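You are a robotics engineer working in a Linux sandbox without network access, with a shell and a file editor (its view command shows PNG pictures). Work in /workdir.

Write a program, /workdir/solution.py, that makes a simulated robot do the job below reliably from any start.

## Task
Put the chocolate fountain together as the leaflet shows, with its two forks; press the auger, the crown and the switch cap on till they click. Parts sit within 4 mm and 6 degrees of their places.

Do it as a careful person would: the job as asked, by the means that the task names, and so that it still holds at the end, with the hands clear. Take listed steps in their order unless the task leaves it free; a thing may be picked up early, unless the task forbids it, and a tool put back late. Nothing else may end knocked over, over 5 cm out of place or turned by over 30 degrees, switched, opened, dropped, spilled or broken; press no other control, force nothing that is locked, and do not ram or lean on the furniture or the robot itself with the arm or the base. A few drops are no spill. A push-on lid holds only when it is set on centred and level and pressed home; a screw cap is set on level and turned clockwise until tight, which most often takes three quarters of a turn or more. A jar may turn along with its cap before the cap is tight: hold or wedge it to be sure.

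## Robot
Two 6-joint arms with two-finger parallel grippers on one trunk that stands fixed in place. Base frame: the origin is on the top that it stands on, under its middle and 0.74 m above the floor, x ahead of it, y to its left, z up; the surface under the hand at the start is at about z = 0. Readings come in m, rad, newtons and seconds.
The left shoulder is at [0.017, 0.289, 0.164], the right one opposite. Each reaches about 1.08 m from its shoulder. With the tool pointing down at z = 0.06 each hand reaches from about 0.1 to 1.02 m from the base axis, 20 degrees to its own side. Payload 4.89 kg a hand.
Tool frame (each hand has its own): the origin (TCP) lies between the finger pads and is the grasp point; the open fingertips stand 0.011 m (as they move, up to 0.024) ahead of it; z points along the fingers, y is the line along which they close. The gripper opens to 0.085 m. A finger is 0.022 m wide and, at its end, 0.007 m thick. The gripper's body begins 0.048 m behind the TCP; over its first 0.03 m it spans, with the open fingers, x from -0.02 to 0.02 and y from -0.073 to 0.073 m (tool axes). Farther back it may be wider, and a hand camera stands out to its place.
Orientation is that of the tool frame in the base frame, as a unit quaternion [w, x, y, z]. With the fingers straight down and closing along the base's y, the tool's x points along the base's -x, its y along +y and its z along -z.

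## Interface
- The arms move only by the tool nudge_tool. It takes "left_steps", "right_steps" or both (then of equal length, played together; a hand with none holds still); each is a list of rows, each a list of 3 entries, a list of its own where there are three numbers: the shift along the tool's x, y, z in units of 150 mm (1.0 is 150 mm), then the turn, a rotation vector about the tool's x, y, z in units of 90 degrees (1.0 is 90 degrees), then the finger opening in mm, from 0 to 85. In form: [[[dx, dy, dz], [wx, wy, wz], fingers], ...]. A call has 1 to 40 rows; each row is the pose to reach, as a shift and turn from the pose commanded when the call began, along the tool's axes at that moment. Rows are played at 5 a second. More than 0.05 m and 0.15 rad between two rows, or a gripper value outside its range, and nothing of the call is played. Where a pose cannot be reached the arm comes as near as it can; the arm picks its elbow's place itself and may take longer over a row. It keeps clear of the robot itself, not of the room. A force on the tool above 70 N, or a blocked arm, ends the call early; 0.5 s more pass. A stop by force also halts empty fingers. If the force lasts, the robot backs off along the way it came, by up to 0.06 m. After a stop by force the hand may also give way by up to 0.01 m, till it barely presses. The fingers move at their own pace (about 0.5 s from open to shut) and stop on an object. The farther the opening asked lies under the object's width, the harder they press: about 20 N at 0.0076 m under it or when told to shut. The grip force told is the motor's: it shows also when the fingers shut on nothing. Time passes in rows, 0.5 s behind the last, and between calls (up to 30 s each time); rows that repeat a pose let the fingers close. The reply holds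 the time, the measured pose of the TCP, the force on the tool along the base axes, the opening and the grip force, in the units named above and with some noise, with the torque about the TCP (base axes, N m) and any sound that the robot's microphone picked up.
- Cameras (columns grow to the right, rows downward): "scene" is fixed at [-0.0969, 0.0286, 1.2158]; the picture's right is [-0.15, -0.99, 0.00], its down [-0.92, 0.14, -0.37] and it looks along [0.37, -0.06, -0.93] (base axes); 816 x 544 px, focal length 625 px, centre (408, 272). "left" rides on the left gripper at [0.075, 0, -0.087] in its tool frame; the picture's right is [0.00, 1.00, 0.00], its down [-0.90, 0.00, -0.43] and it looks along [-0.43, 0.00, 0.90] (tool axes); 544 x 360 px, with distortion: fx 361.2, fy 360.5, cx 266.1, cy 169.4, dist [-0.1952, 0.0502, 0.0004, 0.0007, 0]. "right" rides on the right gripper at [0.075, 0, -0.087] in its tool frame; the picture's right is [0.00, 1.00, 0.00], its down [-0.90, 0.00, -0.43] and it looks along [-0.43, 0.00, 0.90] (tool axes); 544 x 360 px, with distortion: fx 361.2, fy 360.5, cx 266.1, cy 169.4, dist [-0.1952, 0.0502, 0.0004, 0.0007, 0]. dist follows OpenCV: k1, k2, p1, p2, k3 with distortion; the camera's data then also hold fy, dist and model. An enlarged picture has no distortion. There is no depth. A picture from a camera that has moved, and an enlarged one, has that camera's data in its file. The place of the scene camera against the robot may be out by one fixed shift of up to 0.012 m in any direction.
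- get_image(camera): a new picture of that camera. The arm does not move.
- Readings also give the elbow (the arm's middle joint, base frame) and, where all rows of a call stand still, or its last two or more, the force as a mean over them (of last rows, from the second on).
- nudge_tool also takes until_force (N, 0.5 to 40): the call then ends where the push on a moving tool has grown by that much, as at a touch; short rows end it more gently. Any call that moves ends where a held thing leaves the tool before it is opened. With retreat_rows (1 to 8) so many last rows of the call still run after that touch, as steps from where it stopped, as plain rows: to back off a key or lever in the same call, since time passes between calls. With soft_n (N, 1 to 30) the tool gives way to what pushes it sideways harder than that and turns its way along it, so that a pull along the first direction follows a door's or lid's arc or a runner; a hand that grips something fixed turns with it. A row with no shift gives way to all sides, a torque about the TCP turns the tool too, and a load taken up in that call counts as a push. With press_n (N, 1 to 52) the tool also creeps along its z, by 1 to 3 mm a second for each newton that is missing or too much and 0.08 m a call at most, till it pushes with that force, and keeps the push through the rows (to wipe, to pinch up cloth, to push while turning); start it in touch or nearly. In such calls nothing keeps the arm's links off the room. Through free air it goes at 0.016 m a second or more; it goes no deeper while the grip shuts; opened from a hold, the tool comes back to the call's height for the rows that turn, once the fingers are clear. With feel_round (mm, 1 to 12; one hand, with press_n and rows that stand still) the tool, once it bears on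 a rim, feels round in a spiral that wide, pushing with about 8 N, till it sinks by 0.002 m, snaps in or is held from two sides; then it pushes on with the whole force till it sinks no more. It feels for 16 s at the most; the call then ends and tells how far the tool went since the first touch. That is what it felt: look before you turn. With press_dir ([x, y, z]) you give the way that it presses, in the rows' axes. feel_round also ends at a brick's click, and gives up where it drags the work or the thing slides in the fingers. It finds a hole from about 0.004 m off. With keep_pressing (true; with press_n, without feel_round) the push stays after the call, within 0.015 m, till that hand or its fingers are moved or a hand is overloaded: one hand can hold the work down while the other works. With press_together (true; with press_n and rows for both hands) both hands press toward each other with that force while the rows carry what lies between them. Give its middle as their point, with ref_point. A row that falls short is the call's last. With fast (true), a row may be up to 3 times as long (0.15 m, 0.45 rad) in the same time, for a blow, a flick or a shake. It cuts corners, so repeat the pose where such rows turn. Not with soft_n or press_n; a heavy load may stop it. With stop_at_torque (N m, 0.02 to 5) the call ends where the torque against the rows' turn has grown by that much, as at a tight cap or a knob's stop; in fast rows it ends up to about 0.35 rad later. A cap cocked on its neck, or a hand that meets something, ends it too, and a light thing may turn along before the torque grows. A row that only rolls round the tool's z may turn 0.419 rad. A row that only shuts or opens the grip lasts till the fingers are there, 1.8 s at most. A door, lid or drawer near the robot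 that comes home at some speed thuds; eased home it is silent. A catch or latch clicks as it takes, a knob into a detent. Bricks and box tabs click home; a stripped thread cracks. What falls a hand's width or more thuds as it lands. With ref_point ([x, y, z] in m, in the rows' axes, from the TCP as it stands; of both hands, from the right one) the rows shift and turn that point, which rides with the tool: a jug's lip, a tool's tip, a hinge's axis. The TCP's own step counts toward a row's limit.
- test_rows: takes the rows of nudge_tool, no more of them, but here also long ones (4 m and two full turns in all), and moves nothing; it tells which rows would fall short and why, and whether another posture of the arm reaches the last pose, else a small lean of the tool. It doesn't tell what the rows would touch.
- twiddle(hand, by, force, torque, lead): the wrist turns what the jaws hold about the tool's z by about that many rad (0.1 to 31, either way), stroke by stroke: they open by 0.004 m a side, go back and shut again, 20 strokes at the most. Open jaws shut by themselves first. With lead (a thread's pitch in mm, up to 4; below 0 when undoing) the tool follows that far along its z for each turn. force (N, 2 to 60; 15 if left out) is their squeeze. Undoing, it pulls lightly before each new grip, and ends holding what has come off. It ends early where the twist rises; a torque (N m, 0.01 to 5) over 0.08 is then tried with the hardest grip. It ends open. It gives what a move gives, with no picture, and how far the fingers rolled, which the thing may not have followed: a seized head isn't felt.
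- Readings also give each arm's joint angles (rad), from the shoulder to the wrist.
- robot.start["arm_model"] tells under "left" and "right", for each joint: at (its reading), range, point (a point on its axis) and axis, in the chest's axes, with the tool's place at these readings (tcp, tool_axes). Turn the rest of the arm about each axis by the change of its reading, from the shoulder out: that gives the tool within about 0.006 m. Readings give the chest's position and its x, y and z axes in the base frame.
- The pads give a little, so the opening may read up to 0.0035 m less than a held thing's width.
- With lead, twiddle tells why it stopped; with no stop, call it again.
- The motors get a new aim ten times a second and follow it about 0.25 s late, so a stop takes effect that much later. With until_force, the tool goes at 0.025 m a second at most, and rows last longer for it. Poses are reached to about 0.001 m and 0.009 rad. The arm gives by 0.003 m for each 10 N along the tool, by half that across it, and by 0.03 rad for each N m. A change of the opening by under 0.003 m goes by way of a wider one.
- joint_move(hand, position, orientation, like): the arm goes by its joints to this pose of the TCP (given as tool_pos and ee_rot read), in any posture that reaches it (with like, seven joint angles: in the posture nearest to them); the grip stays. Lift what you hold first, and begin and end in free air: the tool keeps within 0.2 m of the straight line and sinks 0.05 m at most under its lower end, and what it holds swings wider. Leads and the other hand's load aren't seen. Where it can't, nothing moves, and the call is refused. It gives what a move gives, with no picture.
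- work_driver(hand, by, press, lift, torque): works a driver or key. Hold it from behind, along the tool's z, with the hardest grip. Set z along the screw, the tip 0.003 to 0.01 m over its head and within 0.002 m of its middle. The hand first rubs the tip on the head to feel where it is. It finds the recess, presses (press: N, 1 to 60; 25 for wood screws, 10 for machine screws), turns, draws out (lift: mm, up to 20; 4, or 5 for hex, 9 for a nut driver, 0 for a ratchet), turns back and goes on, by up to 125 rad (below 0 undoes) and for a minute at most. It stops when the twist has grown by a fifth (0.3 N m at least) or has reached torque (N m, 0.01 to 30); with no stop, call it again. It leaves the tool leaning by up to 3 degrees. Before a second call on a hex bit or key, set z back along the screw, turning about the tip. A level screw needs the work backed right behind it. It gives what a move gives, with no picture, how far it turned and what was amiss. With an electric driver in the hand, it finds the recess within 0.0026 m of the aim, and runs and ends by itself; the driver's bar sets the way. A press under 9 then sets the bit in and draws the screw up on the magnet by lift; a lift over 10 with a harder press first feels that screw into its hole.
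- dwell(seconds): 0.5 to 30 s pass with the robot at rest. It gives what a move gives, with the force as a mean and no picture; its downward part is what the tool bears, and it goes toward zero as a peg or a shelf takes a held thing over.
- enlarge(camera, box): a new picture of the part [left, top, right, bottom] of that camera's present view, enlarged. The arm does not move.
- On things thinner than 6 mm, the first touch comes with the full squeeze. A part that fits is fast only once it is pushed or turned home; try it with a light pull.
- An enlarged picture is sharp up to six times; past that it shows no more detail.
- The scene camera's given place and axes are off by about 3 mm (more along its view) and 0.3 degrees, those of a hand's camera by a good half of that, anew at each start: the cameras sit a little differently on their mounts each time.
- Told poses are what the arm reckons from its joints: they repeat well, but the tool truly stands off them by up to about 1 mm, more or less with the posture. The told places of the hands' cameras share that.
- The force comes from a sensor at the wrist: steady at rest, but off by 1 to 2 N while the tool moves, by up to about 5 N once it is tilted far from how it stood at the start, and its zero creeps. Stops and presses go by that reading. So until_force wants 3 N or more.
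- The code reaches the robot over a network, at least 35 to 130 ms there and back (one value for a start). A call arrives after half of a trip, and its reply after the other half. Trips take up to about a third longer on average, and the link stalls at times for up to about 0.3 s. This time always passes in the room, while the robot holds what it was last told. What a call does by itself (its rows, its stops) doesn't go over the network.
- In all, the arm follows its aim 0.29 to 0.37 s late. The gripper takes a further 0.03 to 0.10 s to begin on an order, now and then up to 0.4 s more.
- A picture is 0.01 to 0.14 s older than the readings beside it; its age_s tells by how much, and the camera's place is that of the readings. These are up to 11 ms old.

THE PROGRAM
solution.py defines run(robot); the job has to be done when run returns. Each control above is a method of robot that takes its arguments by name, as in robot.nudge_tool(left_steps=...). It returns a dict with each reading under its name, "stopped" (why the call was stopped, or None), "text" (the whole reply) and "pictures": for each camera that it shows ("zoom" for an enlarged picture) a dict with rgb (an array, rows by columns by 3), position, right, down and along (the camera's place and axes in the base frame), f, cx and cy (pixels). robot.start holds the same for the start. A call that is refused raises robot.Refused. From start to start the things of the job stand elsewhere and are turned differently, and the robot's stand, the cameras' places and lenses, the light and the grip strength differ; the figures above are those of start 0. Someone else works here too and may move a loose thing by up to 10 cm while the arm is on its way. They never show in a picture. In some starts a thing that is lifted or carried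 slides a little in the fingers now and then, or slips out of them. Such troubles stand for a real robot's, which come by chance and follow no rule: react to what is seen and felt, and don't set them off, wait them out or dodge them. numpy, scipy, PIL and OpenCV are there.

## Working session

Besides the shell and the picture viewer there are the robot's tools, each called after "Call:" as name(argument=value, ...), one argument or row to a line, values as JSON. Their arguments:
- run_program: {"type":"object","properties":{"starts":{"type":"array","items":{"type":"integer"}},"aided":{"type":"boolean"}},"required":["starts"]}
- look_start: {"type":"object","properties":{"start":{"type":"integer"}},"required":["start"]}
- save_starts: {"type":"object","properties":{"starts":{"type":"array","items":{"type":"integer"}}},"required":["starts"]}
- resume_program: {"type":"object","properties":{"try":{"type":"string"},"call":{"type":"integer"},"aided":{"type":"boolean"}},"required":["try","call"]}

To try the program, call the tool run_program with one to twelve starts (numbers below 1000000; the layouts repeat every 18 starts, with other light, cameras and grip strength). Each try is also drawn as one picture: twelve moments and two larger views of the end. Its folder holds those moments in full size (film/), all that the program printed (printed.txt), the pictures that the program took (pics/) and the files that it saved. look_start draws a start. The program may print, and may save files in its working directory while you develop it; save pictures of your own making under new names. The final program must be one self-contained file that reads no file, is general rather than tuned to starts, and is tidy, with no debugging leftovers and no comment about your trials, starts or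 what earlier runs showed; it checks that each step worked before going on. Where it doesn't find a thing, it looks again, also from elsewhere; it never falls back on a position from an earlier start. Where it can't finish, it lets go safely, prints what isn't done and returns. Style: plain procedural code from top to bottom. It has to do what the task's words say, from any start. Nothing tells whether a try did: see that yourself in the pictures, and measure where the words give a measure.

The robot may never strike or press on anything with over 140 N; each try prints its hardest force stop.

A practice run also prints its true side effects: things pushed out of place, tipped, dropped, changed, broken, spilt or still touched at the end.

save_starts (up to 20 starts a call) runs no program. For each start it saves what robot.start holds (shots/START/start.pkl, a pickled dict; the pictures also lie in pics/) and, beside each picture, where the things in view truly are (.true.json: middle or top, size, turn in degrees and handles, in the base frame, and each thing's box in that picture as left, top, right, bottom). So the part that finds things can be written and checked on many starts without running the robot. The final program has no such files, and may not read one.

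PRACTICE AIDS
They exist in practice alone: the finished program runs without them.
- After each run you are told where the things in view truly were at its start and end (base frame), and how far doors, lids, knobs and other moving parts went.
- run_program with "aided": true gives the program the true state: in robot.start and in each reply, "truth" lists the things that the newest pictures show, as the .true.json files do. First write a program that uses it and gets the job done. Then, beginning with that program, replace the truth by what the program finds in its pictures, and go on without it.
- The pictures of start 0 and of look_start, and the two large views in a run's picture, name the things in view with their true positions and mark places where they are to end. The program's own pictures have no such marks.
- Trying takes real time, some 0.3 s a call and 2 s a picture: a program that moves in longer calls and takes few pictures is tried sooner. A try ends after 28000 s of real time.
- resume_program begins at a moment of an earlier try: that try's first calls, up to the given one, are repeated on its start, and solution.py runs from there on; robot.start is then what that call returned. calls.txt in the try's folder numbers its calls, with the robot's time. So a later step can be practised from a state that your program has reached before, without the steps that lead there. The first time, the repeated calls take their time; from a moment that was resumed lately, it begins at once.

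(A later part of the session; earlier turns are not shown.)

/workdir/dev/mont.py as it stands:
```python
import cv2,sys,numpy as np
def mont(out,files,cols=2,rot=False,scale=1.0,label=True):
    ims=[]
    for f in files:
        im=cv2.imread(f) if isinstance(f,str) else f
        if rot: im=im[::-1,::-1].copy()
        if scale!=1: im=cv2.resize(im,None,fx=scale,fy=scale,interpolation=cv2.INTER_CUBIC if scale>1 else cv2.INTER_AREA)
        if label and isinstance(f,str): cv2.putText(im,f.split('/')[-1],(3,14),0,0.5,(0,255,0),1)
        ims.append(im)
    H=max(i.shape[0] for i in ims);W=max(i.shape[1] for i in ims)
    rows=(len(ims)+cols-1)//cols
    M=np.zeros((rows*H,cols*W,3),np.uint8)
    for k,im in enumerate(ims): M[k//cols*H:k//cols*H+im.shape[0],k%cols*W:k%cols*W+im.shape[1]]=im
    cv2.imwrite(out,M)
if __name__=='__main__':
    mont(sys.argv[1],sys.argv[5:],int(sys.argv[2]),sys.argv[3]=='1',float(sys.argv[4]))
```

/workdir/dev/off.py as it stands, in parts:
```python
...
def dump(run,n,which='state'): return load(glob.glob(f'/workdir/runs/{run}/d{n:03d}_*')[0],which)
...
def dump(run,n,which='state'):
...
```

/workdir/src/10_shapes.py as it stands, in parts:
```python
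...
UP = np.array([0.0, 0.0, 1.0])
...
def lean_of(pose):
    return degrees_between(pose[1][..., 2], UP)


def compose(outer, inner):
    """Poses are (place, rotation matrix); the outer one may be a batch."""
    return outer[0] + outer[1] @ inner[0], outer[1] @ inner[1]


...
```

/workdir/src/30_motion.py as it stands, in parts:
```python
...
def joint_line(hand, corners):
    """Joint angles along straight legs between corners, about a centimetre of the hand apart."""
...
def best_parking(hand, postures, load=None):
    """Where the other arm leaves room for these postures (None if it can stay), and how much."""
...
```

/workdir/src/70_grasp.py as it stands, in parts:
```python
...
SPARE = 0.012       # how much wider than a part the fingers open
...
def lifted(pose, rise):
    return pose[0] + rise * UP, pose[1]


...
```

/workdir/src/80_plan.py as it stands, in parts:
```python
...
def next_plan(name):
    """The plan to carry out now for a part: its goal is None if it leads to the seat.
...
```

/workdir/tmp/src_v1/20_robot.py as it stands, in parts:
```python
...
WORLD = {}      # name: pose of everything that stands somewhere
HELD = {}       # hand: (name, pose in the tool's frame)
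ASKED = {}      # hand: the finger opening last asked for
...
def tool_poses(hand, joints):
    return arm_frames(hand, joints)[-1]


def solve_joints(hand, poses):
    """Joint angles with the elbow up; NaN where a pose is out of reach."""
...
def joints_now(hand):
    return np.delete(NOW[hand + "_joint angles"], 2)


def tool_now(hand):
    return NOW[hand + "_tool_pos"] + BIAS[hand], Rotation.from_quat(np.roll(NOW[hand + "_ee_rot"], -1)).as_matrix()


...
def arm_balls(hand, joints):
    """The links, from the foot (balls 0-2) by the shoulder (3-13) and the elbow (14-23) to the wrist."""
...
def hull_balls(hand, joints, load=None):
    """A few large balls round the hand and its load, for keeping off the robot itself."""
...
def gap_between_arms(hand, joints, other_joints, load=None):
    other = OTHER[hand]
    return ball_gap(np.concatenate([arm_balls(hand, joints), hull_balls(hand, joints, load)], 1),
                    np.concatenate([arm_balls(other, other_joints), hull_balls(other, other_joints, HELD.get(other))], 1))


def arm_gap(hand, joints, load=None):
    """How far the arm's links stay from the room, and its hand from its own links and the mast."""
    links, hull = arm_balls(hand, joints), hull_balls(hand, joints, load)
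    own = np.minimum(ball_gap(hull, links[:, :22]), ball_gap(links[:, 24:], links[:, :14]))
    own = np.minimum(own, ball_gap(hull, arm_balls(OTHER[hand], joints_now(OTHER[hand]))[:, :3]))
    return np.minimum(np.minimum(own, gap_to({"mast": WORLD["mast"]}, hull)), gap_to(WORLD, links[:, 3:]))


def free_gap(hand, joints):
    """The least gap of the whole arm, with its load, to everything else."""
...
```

```bash
cd /workdir && export OMP_NUM_THREADS=1 OPENBLAS_NUM_THREADS=1 && cat > tmp/q.py <<'E'
exec(open('/workdir/dev/off.py').read())
d=dump('013_start23',27,'before')
for n,p in WORLD.items(): print(n,p[0].round(3),round(float(lean_of(p))))
print(joints_now('left'),joints_now('right'))
plan=next_plan('tower'); print(plan)
tool=compose(WORLD['tower'],plan['tool']); ASKED['left']=plan['width']+SPARE
for rise in (0,0.045,0.07):
    q=solve_joints('left',lifted(tool,rise)); print(q, free_gap('left',q), arm_gap('left',q), gap_between_arms('left',q,joints_now('right')))
    print(best_parking('left',joint_line('left',[joints_now('left'),q[0]])[::-4]))
q=q[0]
way=joint_line('left',[joints_now('left'),q])
print(np.c_[way,free_gap('left',way),arm_gap('left',way),gap_between_arms('left',way,joints_now('right')),tool_poses('left',way)[0]][::4])
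E
python3 tmp/q.py; ls runs/013_start23/ | head -30; ls runs/013_start23/film
```

```text
table [0. 0. 0.] 0
mast [0. 0. 0.] 0
back wall [0.698 0.043 0.   ] 0
side wall [0.285 0.641 0.   ] 0
base [0.283 0.039 0.015] 0
leaflet [0.503 0.023 0.   ] 0
board [0.305 0.039 0.   ] 0
green holder [ 0.33  -0.232  0.015] 0
yellow holder [ 0.38  -0.292  0.015] 0
large tier [0.127 0.05  0.011] 12
middle tier [0.499 0.325 0.008] 10
small tier [ 0.268 -0.299  0.015] 0
green fork [ 0.33  -0.232  0.015] 0
yellow fork [ 0.38  -0.292  0.015] 0
crown [ 0.444 -0.011  0.015] 0
tower [0.063 0.178 0.026] 95
cap [0.283 0.145 0.032] 0
basin [0.283 0.039 0.073] 0
auger [0.283 0.039 0.085] 0
[ 1.112 -0.288  2.232  1.506  1.573 -1.026] [ 0.007 -0.543  1.744  1.201  1.573  0.005]
{'merit': np.float64(0.5525850514174326), 'name': 'tower', 'hand': 'left', 'width': np.float64(0.029), 'tool': (array([0.0101, 0.0003, 0.1285]), array([[ 0.8655,  0.0337, -0.4997],
       [ 0.0292, -0.9994, -0.0168],
       [-0.5   , -0.    , -0.866 ]])), 'goal': None}
[[ 2.1899  0.4044  2.2628  1.7511  2.3745 -0.5049]] [0.0052] [0.05] [0.336]
(None, np.float64(0.2015319526519579))
[[ 2.1899  0.2877  2.2403  1.612   2.3745 -0.5049]] [0.0251] [0.05] [0.3349]
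(None, np.float64(0.2081732038583653))
[[ 2.1899  0.2285  2.2214  1.5339  2.3745 -0.5049]] [0.0449] [0.05] [0.3313]
(None, np.float64(0.21147858210556647))
[[ 1.112  -0.288   2.232   1.506   1.573  -1.026   0.0327  0.0377  0.271   0.0432  0.1527  0.1672]
 [ 1.1468 -0.2713  2.2317  1.5069  1.5989 -1.0092  0.0324  0.0374  0.2612  0.0398  0.1556  0.1635]
 [ 1.1815 -0.2547  2.2313  1.5078  1.6247 -0.9924  0.0267  0.0317  0.252   0.0366  0.1584  0.16  ]
 [ 1.2163 -0.238   2.231   1.5087  1.6506 -0.9756  0.0237  0.0287  0.2435  0.0335  0.1611  0.1566]
 [ 1.2511 -0.2213  2.2306  1.5096  1.6764 -0.9588  0.0181  0.0231  0.2358  0.0306  0.1637  0.1533]
 [ 1.2859 -0.2047  2.2303  1.5105  1.7023 -0.942   0.0072  0.0122  0.229   0.0278  0.1661  0.1501]
 [ 1.3206 -0.188   2.23    1.5114  1.7281 -0.9251  0.001   0.006   0.2232  0.0251  0.1684  0.147 ]
 [ 1.3554 -0.1714  2.2296  1.5123  1.754  -0.9083 -0.0117 -0.0067  0.2184  0.0226  0.1704  0.1441]
 [ 1.3902 -0.1547  2.2293  1.5132  1.7798 -0.8915 -0.0253 -0.0203  0.2148  0.0201  0.1724  0.1413]
 [ 1.4249 -0.138   2.2289  1.5141  1.8057 -0.8747 -0.0382 -0.0332  0.2125  0.0176  0.1741  0.1385]
 [ 1.4597 -0.1214  2.2286  1.515   1.8316 -0.8579 -0.0462 -0.0412  0.2115  0.0152  0.1756  0.1359]
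 [ 1.4945 -0.1047  2.2282  1.5159  1.8574 -0.8411 -0.0456 -0.0406  0.2118  0.0128  0.1769  0.1334]
 [ 1.5293 -0.088   2.2279  1.5168  1.8833 -0.8243 -0.0445 -0.0395  0.2136  0.0104  0.178   0.131 ]
 [ 1.564  -0.0714  2.2276  1.5177  1.9091 -0.8075 -0.0427 -0.0377  0.2166  0.008   0.179   0.1286]
 [ 1.5988 -0.0547  2.2272  1.5186  1.935  -0.7907 -0.0279 -0.0229  0.2208  0.0054  0.1797  0.1264]
 [ 1.6336 -0.0381  2.2269  1.5195  1.9608 -0.7739 -0.0186 -0.0136  0.2264  0.0029  0.1802  0.1242]
 [ 1.6683 -0.0214  2.2265  1.5204  1.9867 -0.7571 -0.0044  0.0006  0.2333  0.0002  0.1806  0.1221]
 [ 1.7031 -0.0047  2.2262  1.5213  2.0126 -0.7402  0.0096  0.0146  0.2414 -0.0026  0.1808  0.12  ]
 [ 1.7379  0.0119  2.2259  1.5222  2.0384 -0.7234  0.0173  0.0223  0.2506 -0.0056  0.1808  0.118 ]
 [ 1.7727  0.0286  2.2255  1.5231  2.0643 -0.7066  0.0212  0.0262  0.261  -0.0088  0.1806  0.1161]
 [ 1.8074  0.0453  2.2252  1.524   2.0901 -0.6898  0.0305  0.0355  0.2723 -0.0121  0.1803  0.1142]
 [ 1.8422  0.0619  2.2248  1.5249  2.116  -0.673   0.0361  0.0411  0.2845 -0.0156  0.1799  0.1124]
 [ 1.877   0.0786  2.2245  1.5258  2.1418 -0.6562  0.0362  0.0412  0.293  -0.0194  0.1794  0.1105]
 [ 1.9117  0.0952  2.2242  1.5267  2.1677 -0.6394  0.0369  0.0419  0.2936 -0.0234  0.1788  0.1088]
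 [ 1.9465  0.1119  2.2238  1.5276  2.1935 -0.6226  0.0381  0.0431  0.2952 -0.0277  0.1781  0.107 ]
 [ 1.9813  0.1286  2.2235  1.5285  2.2194 -0.6058  0.0398  0.0448  0.2977 -0.0323  0.1774  0.1052]
 [ 2.0161  0.1452  2.2231  1.5294  2.2453 -0.589   0.0421  0.0471  0.3011 -0.0372  0.1766  0.1035]
 [ 2.0508  0.1619  2.2228  1.5303  2.2711 -0.5722  0.0442  0.0499  0.3054 -0.0423  0.1759  0.1017]
 [ 2.0856  0.1786  2.2224  1.5312  2.297  -0.5553  0.044   0.05    0.3106 -0.0478  0.1752  0.1   ]
 [ 2.1204  0.1952  2.2221  1.5321  2.3228 -0.5385  0.0438  0.05    0.3167 -0.0536  0.1745  0.0982]
 [ 2.1551  0.2119  2.2218  1.533   2.3487 -0.5217  0.0436  0.05    0.3236 -0.0598  0.174   0.0964]
 [ 2.1899  0.2285  2.2214  1.5339  2.3745 -0.5049  0.0449  0.05    0.3313 -0.0662  0.1735  0.0946]]
calls.txt
d001_survey_.pkl
d002_calibrate_left.pkl
d003_calibrate_right.pkl
d004_examine_cap.pkl
d005_next_plan_cap.pkl
d006_check_grip_right.pkl
d007_take_.pkl
d008_check_grip_right.pkl
d009_seat_seen_cap.pkl
d010_seen_seated_right_cap.pkl
d011_examine_basin.pkl
d012_next_plan_basin.pkl
d013_check_grip_right.pkl
d014_take_.pkl
d015_check_grip_right.pkl
d016_seat_seen_basin.pkl
d017_seen_seated_right_basin.pkl
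d018_examine_auger.pkl
d019_next_plan_auger.pkl
d020_check_grip_left.pkl
d021_take_.pkl
d022_check_grip_left.pkl
d023_seat_seen_auger.pkl
d024_seen_seated_left_auger.pkl
d025_examine_tower.pkl
d026_next_plan_tower.pkl
d027_take_.pkl
d028_examine_tower.pkl
d029_next_plan_tower.pkl
00_0s.png
01_26s.png
02_83s.png
03_127s.png
04_161s.png
05_233s.png
06_290s.png
07_412s.png
08_516s.png
09_638s.png
10_876s.png
11_945s.png
```

```bash
cd /workdir && cat dev/ed.py dev/sum.py && sed -n 275,345p src/40_vision.py
```

```text
def sub(f,a,b):
    s=open(f).read(); assert a in s,(f,a); open(f,'w').write(s.replace(a,b))
def redef(f,name,new):
    import re
    s=open(f).read()
    m=re.search(r'^(@lru_cache\(None\)\n)?def '+name+r'\(.*?(?=^(def |@lru|# ----|[A-Z_]+ = )|\Z)',s,re.S|re.M); assert m,(f,name)
    open(f,'w').write(s[:m.start()]+(new.strip('\n')+'\n\n\n' if new else '')+s[m.end():])
import sys,glob,re
# prints only the irregular lines of logs
for run in sys.argv[1:]:
  for f in sorted(glob.glob(f'/workdir/runs/{run}*/log.txt')):
    print('---',f.split('/')[-2]); L=open(f).read().split('\n'); pokes=0
    for l in L:
        w=l.split()
        if len(w)<3: 
            if l.strip(): print(l[:200])
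            continue
        k=w[2]; show=False
        if k=='bear_down':
            left=float(w[5]); show=left>3 or left<-2.5 or 'NOSTOP' in l or w[3] in('20N','30N') or 'thud' in l
            if show and w[3]=='4N' and left>4.5:
                pokes+=1; show=pokes<=3 or pokes%10==0
        elif k=='insert':
            show=pokes>0 or 'False' in l; l+=' pokes %d'%pokes; pokes=0
        elif k=='next_plan': show='goal None' not in l or float(re.search(r'(left|right) (-?[\d.]+)',l).group(2))<-0.3
        elif k=='examine': show='False' in l or float(re.search(r'\] t([\d.]+)',l).group(1))>20
        elif k=='check_grip':
            q=[float(x) for x in re.findall(r' q([\d.]+)',l)]; show='False' in l or max(q)<0.38 or q[0]<max(q)-0.1
        elif k=='seat_seen':
            q=[float(x) for x in re.findall(r' q([\d.]+)',l)]; o=[float(x) for x in re.search(r'off \[(.*?)\]',l).group(1).split()]; show=max(q)<0.33 or max(map(abs,o))>2.2
        elif k=='seen_seated': show='False' in l or float(re.search(r' q([\d.]+)',l).group(1))<0.36
        elif k in('take','put_on'): show='False' in l
        elif k=='calibrate': show=float(re.search(r' q([\d.]+)',l).group(1))<0.45
        elif k=='survey': show=int(w[0])>40
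        elif k=='find_parts': show=int(w[0])>70 and 0
        else: show=True
        if show: print(l[:210])


def rate(name, poses, views, grain, every=1):
    """How well each pose agrees with the pictures' edges and colours, at a coarseness in metres."""
    if name == "base":
        return sum(rate(piece, (poses[0] + poses[1] @ offset, poses[1]), views, grain, every)
                   for piece, offset in PIECES[name]) / len(PIECES[name])
    sums = np.zeros((4, len(poses[0])))
    for view in views:
        columns, rows, depths = project(view, poses[0])
        margin = 9999 if name in STRAIGHT else view["f"] * 0.1 / depths
        high, wide = np.array(view["blocked"].shape) / 2
        near = np.flatnonzero((abs(columns - wide) < wide + margin) & (abs(rows - high) < high + margin))
        if not len(near):
            continue
        blur = float(2 ** np.clip(np.round(np.log2(grain * view["f"] / np.median(depths[near]))), 0, 4))
        for batch in np.array_split(near, 1 + len(near) // 4000):
            points, tangents, faces = posed_templates(name, picked(poses, batch), camera(view)[0], every)
            at, ahead, on_face = project(view, points), project(view, points + tangents * MM), project(view, faces)
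            du, dv = ahead[0] - at[0], ahead[1] - at[1]
            field, seen = sample(edge_map(view, blur), *at[:2]), in_sight(view, *at)
            agree = (field[..., 0] * (dv * dv - du * du) - field[..., 1] * 2 * du * dv) / (du * du + dv * dv + 1e-9)
            face_seen = in_sight(view, *on_face)
            tint = sample(colour_map(view, COLOURS[name]), *on_face[:2]) if name in COLOURS else 1
            counted = seen + 0.5 * (sample(view["blocked"], *at[:2], cv2.INTER_NEAREST) == BLANK)
            sums[:, batch] += (agree * seen).mean(1), counted.mean(1), (tint * face_seen).mean(1), face_seen.mean(1)
    return sums[0] / (sums[1] + 0.1 + 0.07 * len(views)) * (0.25 + 0.75 * sums[2] / (sums[3] + 0.01))


def slack(shift, lean=0.0, spin=0.0, axes=EYE):
    """How far a pose may be off, as columns of (shift, turn); the angles are in degrees."""
    sizes = np.r_[np.ones(3) * shift, np.radians(np.r_[np.ones(2) * lean, spin])]
    return np.kron(np.eye(2), axes) * sizes


def nudged(pose, change, pivot):
    spin = turn(change[..., 3:])
    return pivot + change[..., :3] + spin @ (pose[0] - pivot), spin @ pose[1]


def pivot_of(name, pose):
    return middle(name, pose) if name in PIECES else pose[0]


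def climb(name, pose, views, freedom, grains, pivot=None):
    """Random search round a pose, ever finer; gives the best pose and its rating."""
    pivot = pivot_of(name, pose) if pivot is None else pivot
    best, spread = np.zeros(6), np.eye(6)
    for grain in np.repeat(grains, 2):
        tries = best + np.r_[np.zeros((1, 6)), RANDOM.normal(size=(250, 6)) @ spread]
        ratings = rate(name, nudged(pose, tries @ freedom.T, pivot), views, grain)
        order = np.argsort(0.004 * (tries ** 2).sum(1) - ratings)[:25]
        best, spread = tries[order[:4]].mean(0), (tries[order] - tries[order].mean(0)).T
        spread = np.linalg.cholesky(spread @ spread.T / 25 + 1e-4 * np.eye(6)).T
    return nudged(pose, freedom @ best, pivot), ratings[order[0]]


def edges_across(name, pose, view, reach, things):
    """Looks across the outline; gives its points, normals and weights, and the offsets and strengths of edges."""
    eye = camera(view)[0]
    points, tangents, weights = outline(name, pose, eye)
    keep = in_sight(view, *project(view, points))
    share = weights[keep].sum() / weights.sum()
    if share < 0.15:
        return None
    keep[keep] = unobstructed(points[keep], eye, things)
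    if keep.sum() < 12:
        return None
    points, tangents, weights = points[keep], tangents[keep], weights[keep] / weights.sum()
    normals = unit(np.cross(tangents, points - eye))
    pixel = np.median(project(view, points)[2]) / view["f"]
```

```bash
cd /workdir && python3 dev/sum.py 013 2>/dev/null | awk '/^--- /{p=($2!="013_start23")} p' | cut -c1-190 | head -120
```

```text
--- 013_start24
 140  248    > {} [ 452.4 -243.6  274.9] F [0.4 0.  0. ] o0.0 stopped in row 9 (right hand): the held thing left the tool; the commanded pose is now the measured one
 140  250   travel  FAILED right stopped in row 9 (right hand): the held thing left the tool; the commanded pose is now the measured one 
 140  250  carry #22 FAILED 
 141  252  empty_hand  EMPTY right 
 141  252  find_base_again #23 [332.9 -59.4  15. ] t0.0 auger q0.59 d[ 0.1 -0.1  0.3] 
 154  270  look_round #24 auger ['0.60 [ 467.4 -304.3   76.5] t0.0', '0.60 [ 467.5 -304.3   76.5] t0.0', '0.14 [ 458.  -314.6   76.3] t0.0', '0.11 [ 459.1 -311.8   27.3] t91.1'] 
 195  340  examine #32 left tower True mid [641.8 210.1  20.1] t95.0: r0.52 q0.48 t95, r0.52 q0.48 t95, r0.26 q0.32 t88, r0.27 q0.36 t86, r0.22 q0.23 t85, r0.16 q0.21 t97, r0.50 q0.49 t96, r
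 195  340  next_plan #33 tower: tower left 0.2 tilt -100 goal [346.2 219.9  40.8] t95.0 (5s)
 210  371   bear_down  4N left 9.0 at [-0.2  0.2] F [ 0.7 -0.2 -0.4] stop ['heard: snap'] 
 214  379  set_down  True [346.2 219.9  40.8] t95.0 
 226  394  examine #37 left tower True mid [410.6 223.1  35.1] t95.0: r0.42 q0.55 t96, r0.42 q0.55 t96, r0.16 q0.26 t94, r0.15 q0.25 t96, r0.14 q0.20 t95, r0.17 q0.21 t99, r0.46 q0.52 t95, r
 237  420  check_grip #41 True grip [52.3  0.3 47.3] ty-60.0 tx0.3 tower q0.34 d[-0.4 -0.3  0.6] | tower q0.47 d[ 0.2 -0.2 -0. ] | tower q0.26 d[ 0.7 -0.5 -0.5] 
 237  420  seat_seen #42 seat [332.9 -59.4  77. ] t0.0 off [0. 0. 0.] basin q0.00 d[0. 0. 0.] | basin q0.00 d[0. 0. 0.] 
 240  422  seat_seen #44 seat [332.9 -59.4  77. ] t0.0 off [0. 0. 0.] basin q0.00 d[0. 0. 0.] | basin q0.00 d[0. 0. 0.] 
 246  435    > {'until_force': 6} [322.4 -50.6 187. ] F [ 1.8 -4.5 -1.1] o39.2 stopped in row 13 (left hand): the force on the tool changed by as much as was asked; the commanded pose now li
 246  438   bear_down  6N left 41.6 at [ 0.8 -0.8] F [ 1.8 -4.5 -1.1] stop [] 
 248  442    bear_down  4N left 24.9 at [ 0.8 -0.8] F [ 1.8 -4.8 -1.7] stop [] 
 248  442   poke_round  from 41.6 to 24.9 by [0. 0. 0.] free [ 1.7 -3.8 -0. ] 
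 250  444    bear_down  4N left 22.7 at [ 0.2 -0.4] F [ 4.1 -5.5 -2.1] stop [] 
 256  454   poke_round  from 24.9 to 6.4 by [1. 0. 0.] free [ 1.7 -3.8 -0. ] 
 267  468   poke_round  from 6.4 to 0.7 by [-0.5 -0.9  0. ] free [ 1.7 -3.8 -0. ] 
 267  468  insert  True off [ 0.4 -0.6  0.7]  pokes 8
 409  708  seen_seated #80 green fork True green fork q0.34 d[0.5 0.1 0. ] 
 438  754 cpu 90 s
--- 013_start44
 185  339    > {'until_force': 6} [334.9 -11.4 177.6] F [0.1 0.  0.6] o34.9 stopped in row 33 (right hand): the force on the tool changed by as much as was asked; the commanded pose now lies
 354  642 cpu 71 s
--- 013_start45
 162  288  check_grip #29 True grip [ -1.4   0.5 108.5] ty1.0 tx-0.1 tower q0.34 d[-0.6  0.9 -0.7] | tower q0.64 d[-0.2  0.1  0.1] | tower q0.64 d[-0.2  0.3  0.2] 
 171  305    > {'until_force': 6} [334.3  40.2 185.7] F [-0.8  0.9  0.8] o34.4 stopped in row 34 (left hand): the force on the tool changed by as much as was asked; the commanded pose now li
 271  495  examine #55 left crown True mid [169.2 -14.5  21.2] t75.0: r0.42 q0.67 t74, r0.42 q0.67 t74, r0.18 q0.27 t139, r0.18 q0.31 t117, r0.20 q0.27 t111, r0.13 q0.27 t76, r0.38 q0.69 t74
 271  495  next_plan #56 crown: crown left -1.0 tilt -80 goal [ 465.  -170.2   33.2] t75.0 (11s)
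 281  525     > {} [241.4 -81.3 154.3] F [ 0.3  1.  -0.2] o38.4 heard: thud / stopped in row 12 (left hand): the held thing left the tool; the commanded pose is now the measured one
 281  529    travel  FAILED left stopped in row 12 (left hand): the held thing left the tool; the commanded pose is now the measured one 
 281  529   carry #59 FAILED 
 281  529  set_down  False [ 465.  -170.2   33.2] t75.0 
 282  530  empty_hand  EMPTY left 
 282  530  find_base_again #60 [334.1  40.3  15. ] t0.0 crown q0.61 d[0.7 0.1 0.2] 
 293  548  look_round #61 crown ['0.74 [210.6 -25.2  25.8] t0.0', '0.41 [207.8 -25.2  37.8] t152.1', '0.41 [208.2 -24.5  38.4] t152.6', '0.38 [208.6 -23.6  39.1] t153.1'] 
 378  696 cpu 91 s
--- 013_start46
 156  268  examine #25 left tower True mid [648.3 315.8  20.1] t95.0: r0.29 q0.30 t86, r0.47 q0.48 t95, r0.47 q0.48 t95, r0.47 q0.49 t95, r0.29 q0.30 t86, r0.30 q0.29 t87, r0.50 q0.50 t96, r
 156  268  next_plan #26 tower: tower left -0.1 tilt -100 goal [225.7 297.7  40.8] t95.0 (4s)
 171  296   bear_down  4N left 8.3 at [-0.1  0.3] F [-1.1 -0.1  0.4] stop ['heard: snap'] 
 175  305  set_down  True [225.7 297.7  40.8] t95.0 
 187  323  examine #30 left tower True mid [291.4 292.7  35.1] t95.0: r0.39 q0.49 t96, r0.39 q0.49 t96, r0.39 q0.49 t96, r0.20 q0.26 t95, r0.17 q0.20 t89, r0.21 q0.27 t95, r0.45 q0.53 t95, r
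 194  339   check_grip #32 True grip [36.  -0.  59.1] ty-38.4 tx0.0 tower q0.50 d[ 0.6  0.  -0.2] | tower q0.69 d[ 0.4 -0.1 -0.4] 
 204  362    > {'until_force': 6} [324.7  38.7 187.3] F [-0.3 -0.9 -2.7] o40.0 stopped in row 13 (left hand): the force on the tool changed by as much as was asked; the commanded pose now li
 204  366   bear_down  6N left 40.6 at [-0.4 -0.2] F [-0.3 -0.9 -2.7] stop [] 
 206  368    bear_down  4N left 37.3 at [-0.6 -0.3] F [ 0.3 -1.3 -2.6] stop [] 
 206  368   poke_round  from 40.6 to 37.3 by [0. 0. 0.] free [ 0.6 -1.7 -0. ] 
 208  372    bear_down  4N left 23.6 at [-0.2 -0.1] F [ 0.1 -1.  -1.8] stop [] 
 208  372   poke_round  from 37.3 to 23.6 by [0. 0. 0.] free [ 0.6 -1.7 -0. ] 
 216  384   poke_round  from 23.6 to 0.8 by [-1.  0.  0.] free [ 0.6 -1.7 -0. ] 
 216  384  insert  True off [-0.5 -0.   0.9]  pokes 5
 238  420  seat_seen #42 seat [337.6  37.7 107. ] t0.0 off [ 4.  -2.1  0. ] tower q0.32 d[ 0.4 -0.9  0. ] | tower q0.42 d[-0.3 -0.2  0. ] 
 244  434   bear_down  4N left 30.2 at [0.1 0.3] F [ 1.  -1.3  0.6] stop [] 
 246  436    bear_down  4N left 30.2 at [0.1 0.3] F [ 0.9 -1.1  0.7] stop [] 
 249  440    bear_down  4N left 29.9 at [ 0.2 -0.2] F [ 0.2 -0.4  0.6] stop [] 
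 270  466    bear_down  4N left 30.1 at [-0.4 -0.2] F [ 0.2 -1.4  0.7] stop [] 
 273  472   poke_round  from 30.2 to 0.4 by [-1.  0.  0.] free [ 0.6 -1.1 -0. ] 
 273  472  insert  True off [-1.2  0.   0.4]  pokes 10
 295  508  seat_seen #49 seat [335.1  38.7 136.5] t0.0 off [-2.4  1.   0. ] tower q0.31 d[-0.3  0.3  0. ] | tower q0.53 d[-0.4  0.1  0. ] 
 414  707 cpu 85 s
--- 013_start47
  89  180   bear_down  4N left 5.6 at [-0.1  0.3] F [-0.9  0.5 -0.9] stop [] 
  91  183   poke_round  from 5.6 to -0.0 by [0. 0. 0.] free [ 0.  -0.1 -0. ] 
  92  184  insert  True off [-0.4  0.4 -0.9]  pokes 1
 176  320    > {'until_force': 6} [333.8 -61.1 176.3] F [-0.1  0.5  0.5] o34.9 stopped in row 34 (left hand): the force on the tool changed by as much as was asked; the commanded pose now li
 315  559  seen_seated #66 green fork False green fork q0.28 d[-1.1 -0.7 -0. ] 
 350  616 cpu 86 s
--- 013_start48
  79  160  examine #4 left cap True mid [533.7 194.2  13. ] t90.0: r0.49 q0.66 t93, r0.49 q0.67 t93, r0.44 q0.79 t87, r0.42 q0.45 t47, r0.30 q0.34 t60, r0.49 q0.67 t93, r0.44 q0.77 t87, r0.4
  79  160  next_plan #5 cap: cap right -1.1 tilt 90 goal [499.7 246.   28. ] t90.0 (9s)
  96  209   bear_down  4N left 8.1 at [0.3 0.2] F [-0.1  0.5  0.6] stop [] 
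 100  217  set_down  True [499.7 246.   28. ] t90.0 
 114  236  examine #9 right cap True mid [494.6 240.4  28. ] t90.0: r0.56 q0.80 t88, r0.55 q0.80 t88, r0.46 q0.65 t94, r0.48 q0.55 t62, r0.40 q0.59 t41, r0.46 q0.65 t94, r0.53 q0.77 t88, r0.
 114  236  next_plan #10 cap: cap right -0.5 tilt 60 goal None 
 131  265  insert  True off [ 0.2 -0.4 -1. ]  pokes 1
 148  289   > {} [205.6 227.1 235. ] F [-0.5  0.2 -3.3] o52.1 the left upper arm leant on something, up to 9 N
 151  299  check_grip #20 True grip [-13.1   0.3  24.1] ty55.2 tx0.2 basin q0.17 d[-0.4 -0.4 -0.5] | basin q0.25 d[-0.2  0.3 -0.7] | basin q0.61 d[0.  0.  0.1] 
 151  299  seat_seen #21 seat [333.6 -60.2  73. ] t0.0 off [0. 0. 0.] motor q0.00 d[0. 0. 0.] | motor q0.00 d[0. 0. 0.] 
 208  396    > {'until_force': 6} [332.8 -58.2 177.4] F [ 0.9  0.2 -0.3] o34.6 stopped in row 34 (right hand): the force on the tool changed by as much as was asked; the commanded pose now l
 377  698 cpu 89 s
--- 013_start49
  71  138  next_plan #5 cap: auger left -0.2 tilt 0 goal [ 111.9 -161.9    0. ] t0.0 (5s)
  77  151  next_plan #7 cap: auger left -0.2 tilt 0 goal [ 111.9 -161.9    0. ] t0.0 (4s)
  96  188   bear_down  4N left 8.5 at [ 0.2 -0.1] F [0.1 0.1 1. ] stop [] 
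  98  192  set_down  True [ 111.9 -161.9    0. ] t0.0 
 104  202   travel  FAILED left None 
 104  202   travel  FAILED left None 
 104  202  take #13 cap False open 85.1/26.0 F0 cap q0.52 d[ 0.2 -0.  -0.2] | cap q0.51 d[-0.1 -0.8  0.3] | cap q0.60 d[ 0.1 -0.  -0.2] 
 134  239  survey #14  
 157  287  insert  True off [-0.   0.3 -2. ]  pokes 1
 239  426    > {'until_force': 6} [333.4 -60.2 176.6] F [-0.5  0.5  1.3] o34.4 stopped in row 34 (left hand): the force on the tool changed by as much as was asked; the commanded pose now li
 346  617  seat_seen #69 seat [328.2 -60.6 199.5] t0.0 off [-4.7 -1.   0. ] tower q0.50 d[-0.4 -0.2 -0. ] | tower q0.57 d[0.5 0.5 0. ] 
 354  626   bear_down  4N left 6.0 at [-0.3  0.4] F [ 0.  -0.1 -0.1] stop [] 
 356  628    bear_down  4N left 5.1 at [-0.4  0.4] F [ 0.1 -0.1 -0.5] stop [] 
 359  632   poke_round  from 6.0 to 2.5 by [-1.  0.  0.] free [-0.4  0.  -0. ] 
 361  636   bear_down  20N left -6.0 at [0.8 0.1] F [ 3.6  0.4 11.2] NOSTOP [] 
 361  636  insert  True off [-0.2  0.  -6. ]  pokes 2
 364  640  seen_seated #72 crown False crown q0.18 d[1.  0.2 0.4] 
 375  657    > {'until_force': 30} [333.3 -59.5 244.6] F [-0.8 -0.3  3.9] o40.0 heard: snap / stopped in row 24 (left hand): the force on the tool changed by as much as was asked; the comman
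 375  663   bear_down  30N left -1.5 at [ 0.9 -0.1] F [-0.8 -0.3  3.9] stop ['heard: snap'] 
 376  665  press_home  PRESS crown True 
 395  694  seat_seen #79 seat [ 309.5 -167.9   28. ] t0.0 off [5.2 0.1 0. ] sleeve q0.25 d[ 0.5 -0.3  0. ] | sleeve q0.67 d[ 0.1 -0.1 -0. ] 
 406  711  seen_seated #82 green fork False green fork q0.30 d[0.3 0.2 0.1] 
 441  765 cpu 101 s
--- 013_start50
  88  169   bear_down  4N left 6.0 at [0.2 0. ] F [-0.4 -1.2  0.2] stop [] 
  90  172   poke_round  from 6.0 to 0.6 by [0. 0. 0.] free [ 0.4 -0.6  0. ] 
  91  173  insert  True off [-0.1 -0.4 -0.7]  pokes 1
 174  313    > {'until_force': 6} [282.5  -9.  177.7] F [-0.1 -0.4  0.7] o34.8 stopped in row 34 (right hand): the force on the tool changed by as much as was asked; the commanded pose now l
 195  354  carry #36 FAILED 
 196  354   > {} [ 125.5 -190.    87.1] F [-3.3  1.2 -0.3] o36.0 stopped in row 2 (left hand): the held thing left the tool; the commanded pose is now the measured one
 196  355  empty_hand  EMPTY left 
 196  355  find_base_again #37 [283.7  -9.9  15. ] t0.0 large tier q0.84 d[-0.  -0.1  0.5] 
 196  355   travel  FAILED left stopped in row 2 (left hand): the held thing left the tool; the commanded pose is now the measured one 
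 201  362   travel  FAILED left None 
```

```bash
cd /workdir && python3 dev/sum.py 013 2>/dev/null | awk '/^--- /{p=($2>="013_start50")} p' | cut -c1-190 | head -90; grep -n -B6 -A12 'carry #36 FAILED' runs/013_start50/log.txt | cut -c1-260
```

```text
--- 013_start50
  88  169   bear_down  4N left 6.0 at [0.2 0. ] F [-0.4 -1.2  0.2] stop [] 
  90  172   poke_round  from 6.0 to 0.6 by [0. 0. 0.] free [ 0.4 -0.6  0. ] 
  91  173  insert  True off [-0.1 -0.4 -0.7]  pokes 1
 174  313    > {'until_force': 6} [282.5  -9.  177.7] F [-0.1 -0.4  0.7] o34.8 stopped in row 34 (right hand): the force on the tool changed by as much as was asked; the commanded pose now l
 195  354  carry #36 FAILED 
 196  354   > {} [ 125.5 -190.    87.1] F [-3.3  1.2 -0.3] o36.0 stopped in row 2 (left hand): the held thing left the tool; the commanded pose is now the measured one
 196  355  empty_hand  EMPTY left 
 196  355  find_base_again #37 [283.7  -9.9  15. ] t0.0 large tier q0.84 d[-0.  -0.1  0.5] 
 196  355   travel  FAILED left stopped in row 2 (left hand): the held thing left the tool; the commanded pose is now the measured one 
 201  362   travel  FAILED left None 
 201  362   travel  FAILED left None 
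 201  362   travel  FAILED left None 
 201  362   travel  FAILED left None 
 201  362   travel  FAILED left None 
 201  362   travel  FAILED left None 
 201  362   travel  FAILED left None 
 211  384  look_round #38 large tier ['0.66 [ 118.5 -186.7   26.1] t10.3', '0.51 [ 121.2 -188.    18.1] t0.0', '0.38 [ 119.8 -187.    34.4] t10.7', '0.30 [ 120.6 -187.6   24.5] t141.4'] (9s)
 306  548  examine #60 left crown True mid [131.2 -54.3  20.1] t34.7: r0.60 q0.76 t35, r0.60 q0.76 t35, r0.33 q0.37 t157, r0.33 q0.31 t162, r0.32 q0.31 t153, r0.57 q0.77 t35, r0.57 q0.77 t35
 306  548  next_plan #61 crown: crown left -0.8 tilt 60 goal None 
 317  566  seat_seen #65 seat [282.9  -9.6 199.5] t0.0 off [-0.8  0.3  0. ] tower q0.30 d[-0.8  0.3  0. ] | tower q0.00 d[0. 0. 0.] 
 350  617  seen_seated #73 green fork True green fork q0.32 d[ 2.4 -0.   0. ] 
 377  661 cpu 99 s
--- 013_start51
  82  151  examine #4 left cap True mid [134.5  52.9  13. ] t90.0: r0.47 q0.78 t85, r0.47 q0.78 t85, r0.41 q0.62 t97, r0.38 q0.36 t59, r0.39 q0.47 t56, r0.41 q0.60 t91, r0.50 q0.82 t85, r0.5
  82  151  next_plan #5 cap: cap left -1.7 tilt -40 goal [210.2 185.9  28. ] t90.0 (7s)
  97  184   bear_down  4N left 7.7 at [0.3 0.3] F [-1.   2.1  0. ] stop [] 
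 101  193  set_down  True [210.2 185.9  28. ] t90.0 
 113  207  examine #9 left cap True mid [210.7 177.2  28. ] t90.0: r0.46 q0.82 t88, r0.46 q0.82 t88, r0.35 q0.51 t66, r0.21 q0.29 t168, r0.21 q0.33 t162, r0.32 q0.48 t80, r0.44 q0.79 t88, r0
 113  207  next_plan #10 cap: cap left -0.6 tilt -30 goal None 
 129  236   bear_down  4N left 8.5 at [0.2 0.4] F [-0.4  1.2  0.7] stop [] 
 131  238    bear_down  4N left 8.5 at [0.3 0.1] F [-0.5  0.1  1.2] stop [] 
 152  264    bear_down  4N left 8.4 at [-0.3  0.1] F [-0.4  0.2  0.9] stop [] 
 176  294   poke_round  from 8.5 to 0.8 by [-1.6 -1.2  0. ] free [-0.2  0.9 -0. ] 
 177  295  insert  True off [-1.7 -1.7 -0.6]  pokes 17
 259  437    > {'until_force': 6} [331.6  39.6 177.1] F [ 1.1 -0.4 -0.2] o34.8 stopped in row 34 (left hand): the force on the tool changed by as much as was asked; the commanded pose now li
 424  728 cpu 80 s
--- 013_start52
  76  141   travel  FAILED left None 
  92  167   bear_down  4N left 5.6 at [-0.  -0.3] F [-1.3  0.7 -0.2] stop [] 
  94  170   poke_round  from 5.6 to 0.0 by [0. 0. 0.] free [-0.7 -0.1  0. ] 
  95  171  insert  True off [-0.5  0.3 -1.4]  pokes 1
 177  313    > {'until_force': 6} [332.2  38.6 176.8] F [-0.6 -0.2  1.4] o34.7 stopped in row 33 (left hand): the force on the tool changed by as much as was asked; the commanded pose now li
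 350  630 cpu 64 s
--- 013_start53
  89  178   bear_down  4N left 7.2 at [-0.5  0.6] F [ 0.3 -0.2  1.2] stop [] 
  91  180    bear_down  4N left 7.3 at [-0.4  0.5] F [ 0.4 -0.2  1.2] stop [] 
  94  184   poke_round  from 7.2 to 1.4 by [-0.5  0.9  0. ] free [ 0.7 -0.7  0. ] 
  95  186  insert  True off [-1.1  1.1  0.2]  pokes 2
 177  323    > {'until_force': 6} [334.3 -59.4 176.1] F [-0.6 -0.8  0.8] o34.7 stopped in row 34 (left hand): the force on the tool changed by as much as was asked; the commanded pose now li
 342  615 cpu 75 s
48- 177  325  seen_seated #31 tower True tower q0.63 d[-0.3  0.2  0.3] 
49- 177  325 put_on  ===== tower True (4s)
50- 187  342  examine #32 left large tier True mid [ 126.3 -188.    28.4] t11.6: r0.73 q0.86 t12, r0.73 q0.86 t12, r0.73 q0.86 t12, r0.73 q0.86 t12, r0.73 q0.86 t12 
51- 187  342  next_plan #33 large tier: large tier left 1.0 tilt 40 goal None 
52- 194  353   check_grip #34 True grip [-23.5  -0.1  36.9] ty40.1 tx0.1 large tier q0.80 d[-0.1 -0.  -0. ] | large tier q0.84 d[-0.  -0.1  0.5] 
53- 195  354  take #35 large tier True open 36.0/48.2 F0 large tier q0.83 d[-0.4  0.   0. ] | large tier q0.80 d[-0.1 -0.  -0. ] | large tier q0.84 d[-0.  -0.1  0.5] 
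54: 195  354  carry #36 FAILED 
55- 196  354   > {} [ 125.5 -190.    87.1] F [-3.3  1.2 -0.3] o36.0 stopped in row 2 (left hand): the held thing left the tool; the commanded pose is now the measured one
56- 196  355  empty_hand  EMPTY left 
57- 196  355  find_base_again #37 [283.7  -9.9  15. ] t0.0 large tier q0.84 d[-0.  -0.1  0.5] 
58- 196  355   travel  FAILED left stopped in row 2 (left hand): the held thing left the tool; the commanded pose is now the measured one 
59- 201  362   travel  FAILED left None 
60- 201  362   travel  FAILED left None 
61- 201  362   travel  FAILED left None 
62- 201  362   travel  FAILED left None 
63- 201  362   travel  FAILED left None 
64- 201  362   travel  FAILED left None 
65- 201  362   travel  FAILED left None 
66- 211  384  look_round #38 large tier ['0.66 [ 118.5 -186.7   26.1] t10.3', '0.51 [ 121.2 -188.    18.1] t0.0', '0.38 [ 119.8 -187.    34.4] t10.7', '0.30 [ 120.6 -187.6   24.5] t141.4'] (9s)
```

```bash
cd /workdir && grep -n -B5 -A14 'carry #22 FAILED' runs/013_start24/log.txt | cut -c1-230; grep -n -B6 -A8 'leant' runs/013_start48/log.txt | cut -c1-230; grep -l 'leant\|struck\|bumped' runs/*/log.txt; grep -h -o 'the [a-z ]* \(leant\|struck\|touched\|hit\)[^/]*' runs/*/log.txt | sort | uniq -c
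```

```text
28- 130  235  next_plan #19 auger: auger right 3.2 tilt 0 goal None 
29- 137  246   check_grip #20 True grip [  2.3   0.7 132.2] ty-0.3 tx0.1 auger q0.65 d[-0.7  0.7  0. ] | auger q0.59 d[ 0.1 -0.1  0.3] 
30- 138  248  take #21 auger True open 8.0/8.0 F33 auger q0.57 d[ 1.  -0.1  0. ] | auger q0.65 d[-0.7  0.7  0. ] | auger q0.59 d[ 0.1 -0.1  0.3] 
31- 140  248    > {} [ 452.4 -243.6  274.9] F [0.4 0.  0. ] o0.0 stopped in row 9 (right hand): the held thing left the tool; the commanded pose is now the measured one
32- 140  250   travel  FAILED right stopped in row 9 (right hand): the held thing left the tool; the commanded pose is now the measured one 
33: 140  250  carry #22 FAILED 
34- 141  252  empty_hand  EMPTY right 
35- 141  252  find_base_again #23 [332.9 -59.4  15. ] t0.0 auger q0.59 d[ 0.1 -0.1  0.3] 
36- 154  270  look_round #24 auger ['0.60 [ 467.4 -304.3   76.5] t0.0', '0.60 [ 467.5 -304.3   76.5] t0.0', '0.14 [ 458.  -314.6   76.3] t0.0', '0.11 [ 459.1 -311.8   27.3] t91.1'] 
37- 162  285  examine #25 right auger True mid [ 468.5 -303.1   77.3] t0.0: r0.65 q0.67 t0, r0.65 q0.67 t0, r0.65 q0.67 t0, r0.65 q0.67 t0, r0.12 q0.18 t90 
38- 162  285  next_plan #26 auger: auger right 3.2 tilt 0 goal None 
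39- 169  296   check_grip #27 True grip [  2.1  -0.8 132.3] ty-0.4 tx0.7 auger q0.62 d[-0.4 -0.8  0. ] | auger q0.61 d[ 0.3 -0.3 -0.3] 
40- 170  298  take #28 auger True open 8.0/8.0 F34 auger q0.57 d[0.6 0.  0. ] | auger q0.62 d[-0.4 -0.8  0. ] | auger q0.61 d[ 0.3 -0.3 -0.3] 
41- 173  302  check_grip #29 True grip [  2.2   0.7 134.3] ty-0.3 tx0.2 auger q0.63 d[-1.1  1.1 -2. ] | auger q0.62 d[0.1 0.2 0.2] | auger q0.31 d[ 0.5  0.4 -0.1] 
42- 173  302  seat_seen #30 seat [333.2 -59.2  85.5] t0.0 off [0.3 0.2 0. ] motor q0.59 d[0.3 0.2 0. ] | motor q0.59 d[-0.   0.4 -0. ] 
43- 178  311   bear_down  4N left 0.3 at [-0.5 -0.4] F [-1.5 -3.7 -1.2] stop ['heard: snap'] 
44- 178  311  insert  True off [-0.7 -0.8  0.3] 
45- 181  314  seen_seated #31 auger True auger q0.64 d[ 0.1 -0.   0.1] 
46- 181  314 put_on  ===== auger True (7s)
47- 195  340  examine #32 left tower True mid [641.8 210.1  20.1] t95.0: r0.52 q0.48 t95, r0.52 q0.48 t95, r0.26 q0.32 t88, r0.27 q0.36 t86, r0.22 q0.23 t85, r0.16 q0.21 t97, r0.50 q0.49 t96, r0.50 q0.49 t96, r0.50 q0.49 t96, r0.5
21- 131  265  insert  True off [ 0.2 -0.4 -1. ] 
22- 134  269  seen_seated #15 cap True cap q0.72 d[ 0.   0.4 -0.3] 
23- 134  269 put_on  ===== cap True (17s)
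24- 140  278  examine #16 right basin True mid [205.6 224.9  32. ] t0.0: r0.73 q0.68 t0, r0.73 q0.68 t0, r0.73 q0.68 t0, r0.45 q0.37 t168, r0.41 q0.30 t178 
25- 140  278  next_plan #17 basin: basin right 2.6 tilt 10 goal None 
26- 147  289   check_grip #18 True grip [-3.   0.1 28.4] ty9.8 tx0.1 basin q0.64 d[-0.1  0.1  0. ] | basin q0.60 d[-0.1 -0.1 -0.2] 
27: 148  289   > {} [205.6 227.1 235. ] F [-0.5  0.2 -3.3] o52.1 the left upper arm leant on something, up to 9 N
28- 148  295  take #19 basin True open 52.1/52.8 F42 basin q0.65 d[-0.7 -0.6  0. ] | basin q0.64 d[-0.1  0.1  0. ] | basin q0.60 d[-0.1 -0.1 -0.2] 
29- 151  299  check_grip #20 True grip [-13.1   0.3  24.1] ty55.2 tx0.2 basin q0.17 d[-0.4 -0.4 -0.5] | basin q0.25 d[-0.2  0.3 -0.7] | basin q0.61 d[0.  0.  0.1] 
30- 151  299  seat_seen #21 seat [333.6 -60.2  73. ] t0.0 off [0. 0. 0.] motor q0.00 d[0. 0. 0.] | motor q0.00 d[0. 0. 0.] 
31- 154  302  check_grip #22 True grip [-12.7   0.3  24.3] ty55.3 tx0.4 basin q0.60 d[-0.3 -0.1  0.2] | basin q0.58 d[0.1 0.1 0.1] | basin q0.61 d[-0.1 -0.   0.2] 
32- 154  302  seat_seen #23 seat [333.5 -59.7  73. ] t0.0 off [-0.1  0.4  0. ] motor q0.43 d[-0.1  0.4 -0. ] | motor q0.43 d[-0.1 -0.1 -0. ] 
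33- 159  311   bear_down  4N left 0.2 at [ 0.3 -0.1] F [-0.5  2.4 -0.4] stop [] 
34- 159  311  insert  True off [ 0.1 -0.2  0.3] 
35- 162  315  seen_seated #24 basin True basin q0.64 d[1.  0.2 0.4] 
runs/013_start48/log.txt
      1 the left upper arm leant on something, up to 9 N
```

```bash
cd /workdir && grep -n 'left the tool' runs/*/log.txt | grep -v FAILED | cut -c1-200; sed -n '145,150p' runs/013_start48/calls.txt | cut -c1-300; cat runs/013_start48/printed.txt; ls runs/013_start48 | grep -v pkl
```

```text
runs/012_start36/log.txt:36: 169  300    > {} [354.3 -66.7 257.6] F [ 0.1 -0.4  1.2] o0.0 stopped in row 10 (left hand): the held thing left the tool; the commanded pose is now the measured one
runs/013_start24/log.txt:31: 140  248    > {} [ 452.4 -243.6  274.9] F [0.4 0.  0. ] o0.0 stopped in row 9 (right hand): the held thing left the tool; the commanded pose is now the measured one
runs/013_start45/log.txt:84: 281  525     > {} [241.4 -81.3 154.3] F [ 0.3  1.  -0.2] o38.4 heard: thud / stopped in row 12 (left hand): the held thing left the tool; the commanded pose is now the mea
runs/013_start50/log.txt:55: 196  354   > {} [ 125.5 -190.    87.1] F [-3.3  1.2 -0.3] o36.0 stopped in row 2 (left hand): the held thing left the tool; the commanded pose is now the measured one
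145 287.2 s nudge_tool
146 288.7 s nudge_tool
147 288.8 s enlarge
148 294.7 s nudge_tool
149 294.9 s test_rows
150 298.7 s nudge_tool
The fountain is put together.
calls.txt
film
film.png
log.txt
pics
printed.txt
solution.py
```

```bash
cd /workdir && export OMP_NUM_THREADS=1 OPENBLAS_NUM_THREADS=1 && cat > tmp/q.py <<'E'
exec(open('/workdir/dev/off.py').read())
d=dump('013_start48',18)
print(joints_now('left'),joints_now('right'))
hand='right'
here = tool_now(hand); print(here[0])
rises = np.arange(0.0, 0.2, 0.01)
joints = solve_joints(hand, (here[0] + rises[:, None] * UP, np.broadcast_to(here[1], (len(rises), 3, 3))))
print(np.c_[rises,free_gap(hand,joints),arm_gap(hand,joints,HELD[hand]),gap_between_arms(hand,joints,joints_now('left'),HELD[hand])])
for j in joints[::4]:
    hb=hull_balls(hand,j,HELD[hand])[0]; ab=arm_balls('left',joints_now('left'))[0]
    g=np.linalg.norm(hb[:,None,:3]-ab[None,:,:3],axis=-1)-hb[:,None,3]-ab[None,:,3]
    print(np.unravel_index(g.argmin(),g.shape),g.min(), ab[np.unravel_index(g.argmin(),g.shape)[1]])
print(arm_balls('left',joints_now('left'))[0][:16])
E
python3 tmp/q.py; ls runs/013_start48/film
```

```text
[ 0.    -0.349  0.997  0.649  1.571  0.002] [1.098 0.614 1.539 2.028 1.445 0.747]
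[0.2067 0.2252 0.0435]
[[ 0.     -0.0004  0.05    0.0251]
 [ 0.01    0.0091  0.05    0.0241]
 [ 0.02    0.009   0.05    0.024 ]
 [ 0.03    0.0098  0.05    0.0248]
 [ 0.04    0.0115  0.05    0.0265]
 [ 0.05    0.014   0.05    0.029 ]
 [ 0.06    0.0139  0.05    0.0289]
 [ 0.07    0.0083  0.05    0.0233]
 [ 0.08    0.0036  0.05    0.0186]
 [ 0.09   -0.0002  0.05    0.0148]
 [ 0.1    -0.0027  0.05    0.0123]
 [ 0.11   -0.004   0.05    0.011 ]
 [ 0.12   -0.0039  0.05    0.0111]
 [ 0.13   -0.0025  0.05    0.0125]
 [ 0.14   -0.0004  0.05    0.0146]
 [ 0.15    0.0018  0.05    0.0168]
 [ 0.16    0.0047  0.05    0.0197]
 [ 0.17    0.0075  0.05    0.0225]
 [ 0.18    0.0114  0.05    0.0264]
 [ 0.19    0.0162  0.05    0.0312]]
(np.int64(3), np.int64(5)) 0.02514866370264454 [0.06   0.265  0.1639 0.062 ]
(np.int64(3), np.int64(5)) 0.026476603041241997 [0.06   0.265  0.1639 0.062 ]
(np.int64(61), np.int64(5)) 0.018575375346925327 [0.06   0.265  0.1639 0.062 ]
(np.int64(61), np.int64(5)) 0.01106329256357616 [0.06   0.265  0.1639 0.062 ]
(np.int64(41), np.int64(5)) 0.019682223477906616 [0.06   0.265  0.1639 0.062 ]
[[ 0.06    0.42    0.0239  0.077 ]
 [ 0.06    0.42    0.0939  0.064 ]
 [ 0.06    0.42    0.1639  0.064 ]
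 [ 0.06    0.35    0.1639  0.062 ]
 [ 0.06    0.3     0.1639  0.062 ]
 [ 0.06    0.265   0.1639  0.062 ]
 [ 0.044   0.282   0.2078  0.052 ]
 [ 0.0278  0.282   0.2523  0.052 ]
 [ 0.0116  0.282   0.2968  0.052 ]
 [-0.0046  0.282   0.3413  0.052 ]
 [-0.0208  0.282   0.3858  0.052 ]
 [-0.037   0.282   0.4303  0.052 ]
 [-0.0532  0.282   0.4748  0.052 ]
 [-0.0693  0.282   0.5193  0.052 ]
 [-0.0853  0.27    0.5633  0.062 ]
 [-0.0853  0.34    0.5633  0.062 ]]
00_0s.png
01_26s.png
02_76s.png
03_101s.png
04_148s.png
05_195s.png
06_246s.png
07_311s.png
08_396s.png
09_468s.png
10_582s.png
11_698s.png
```

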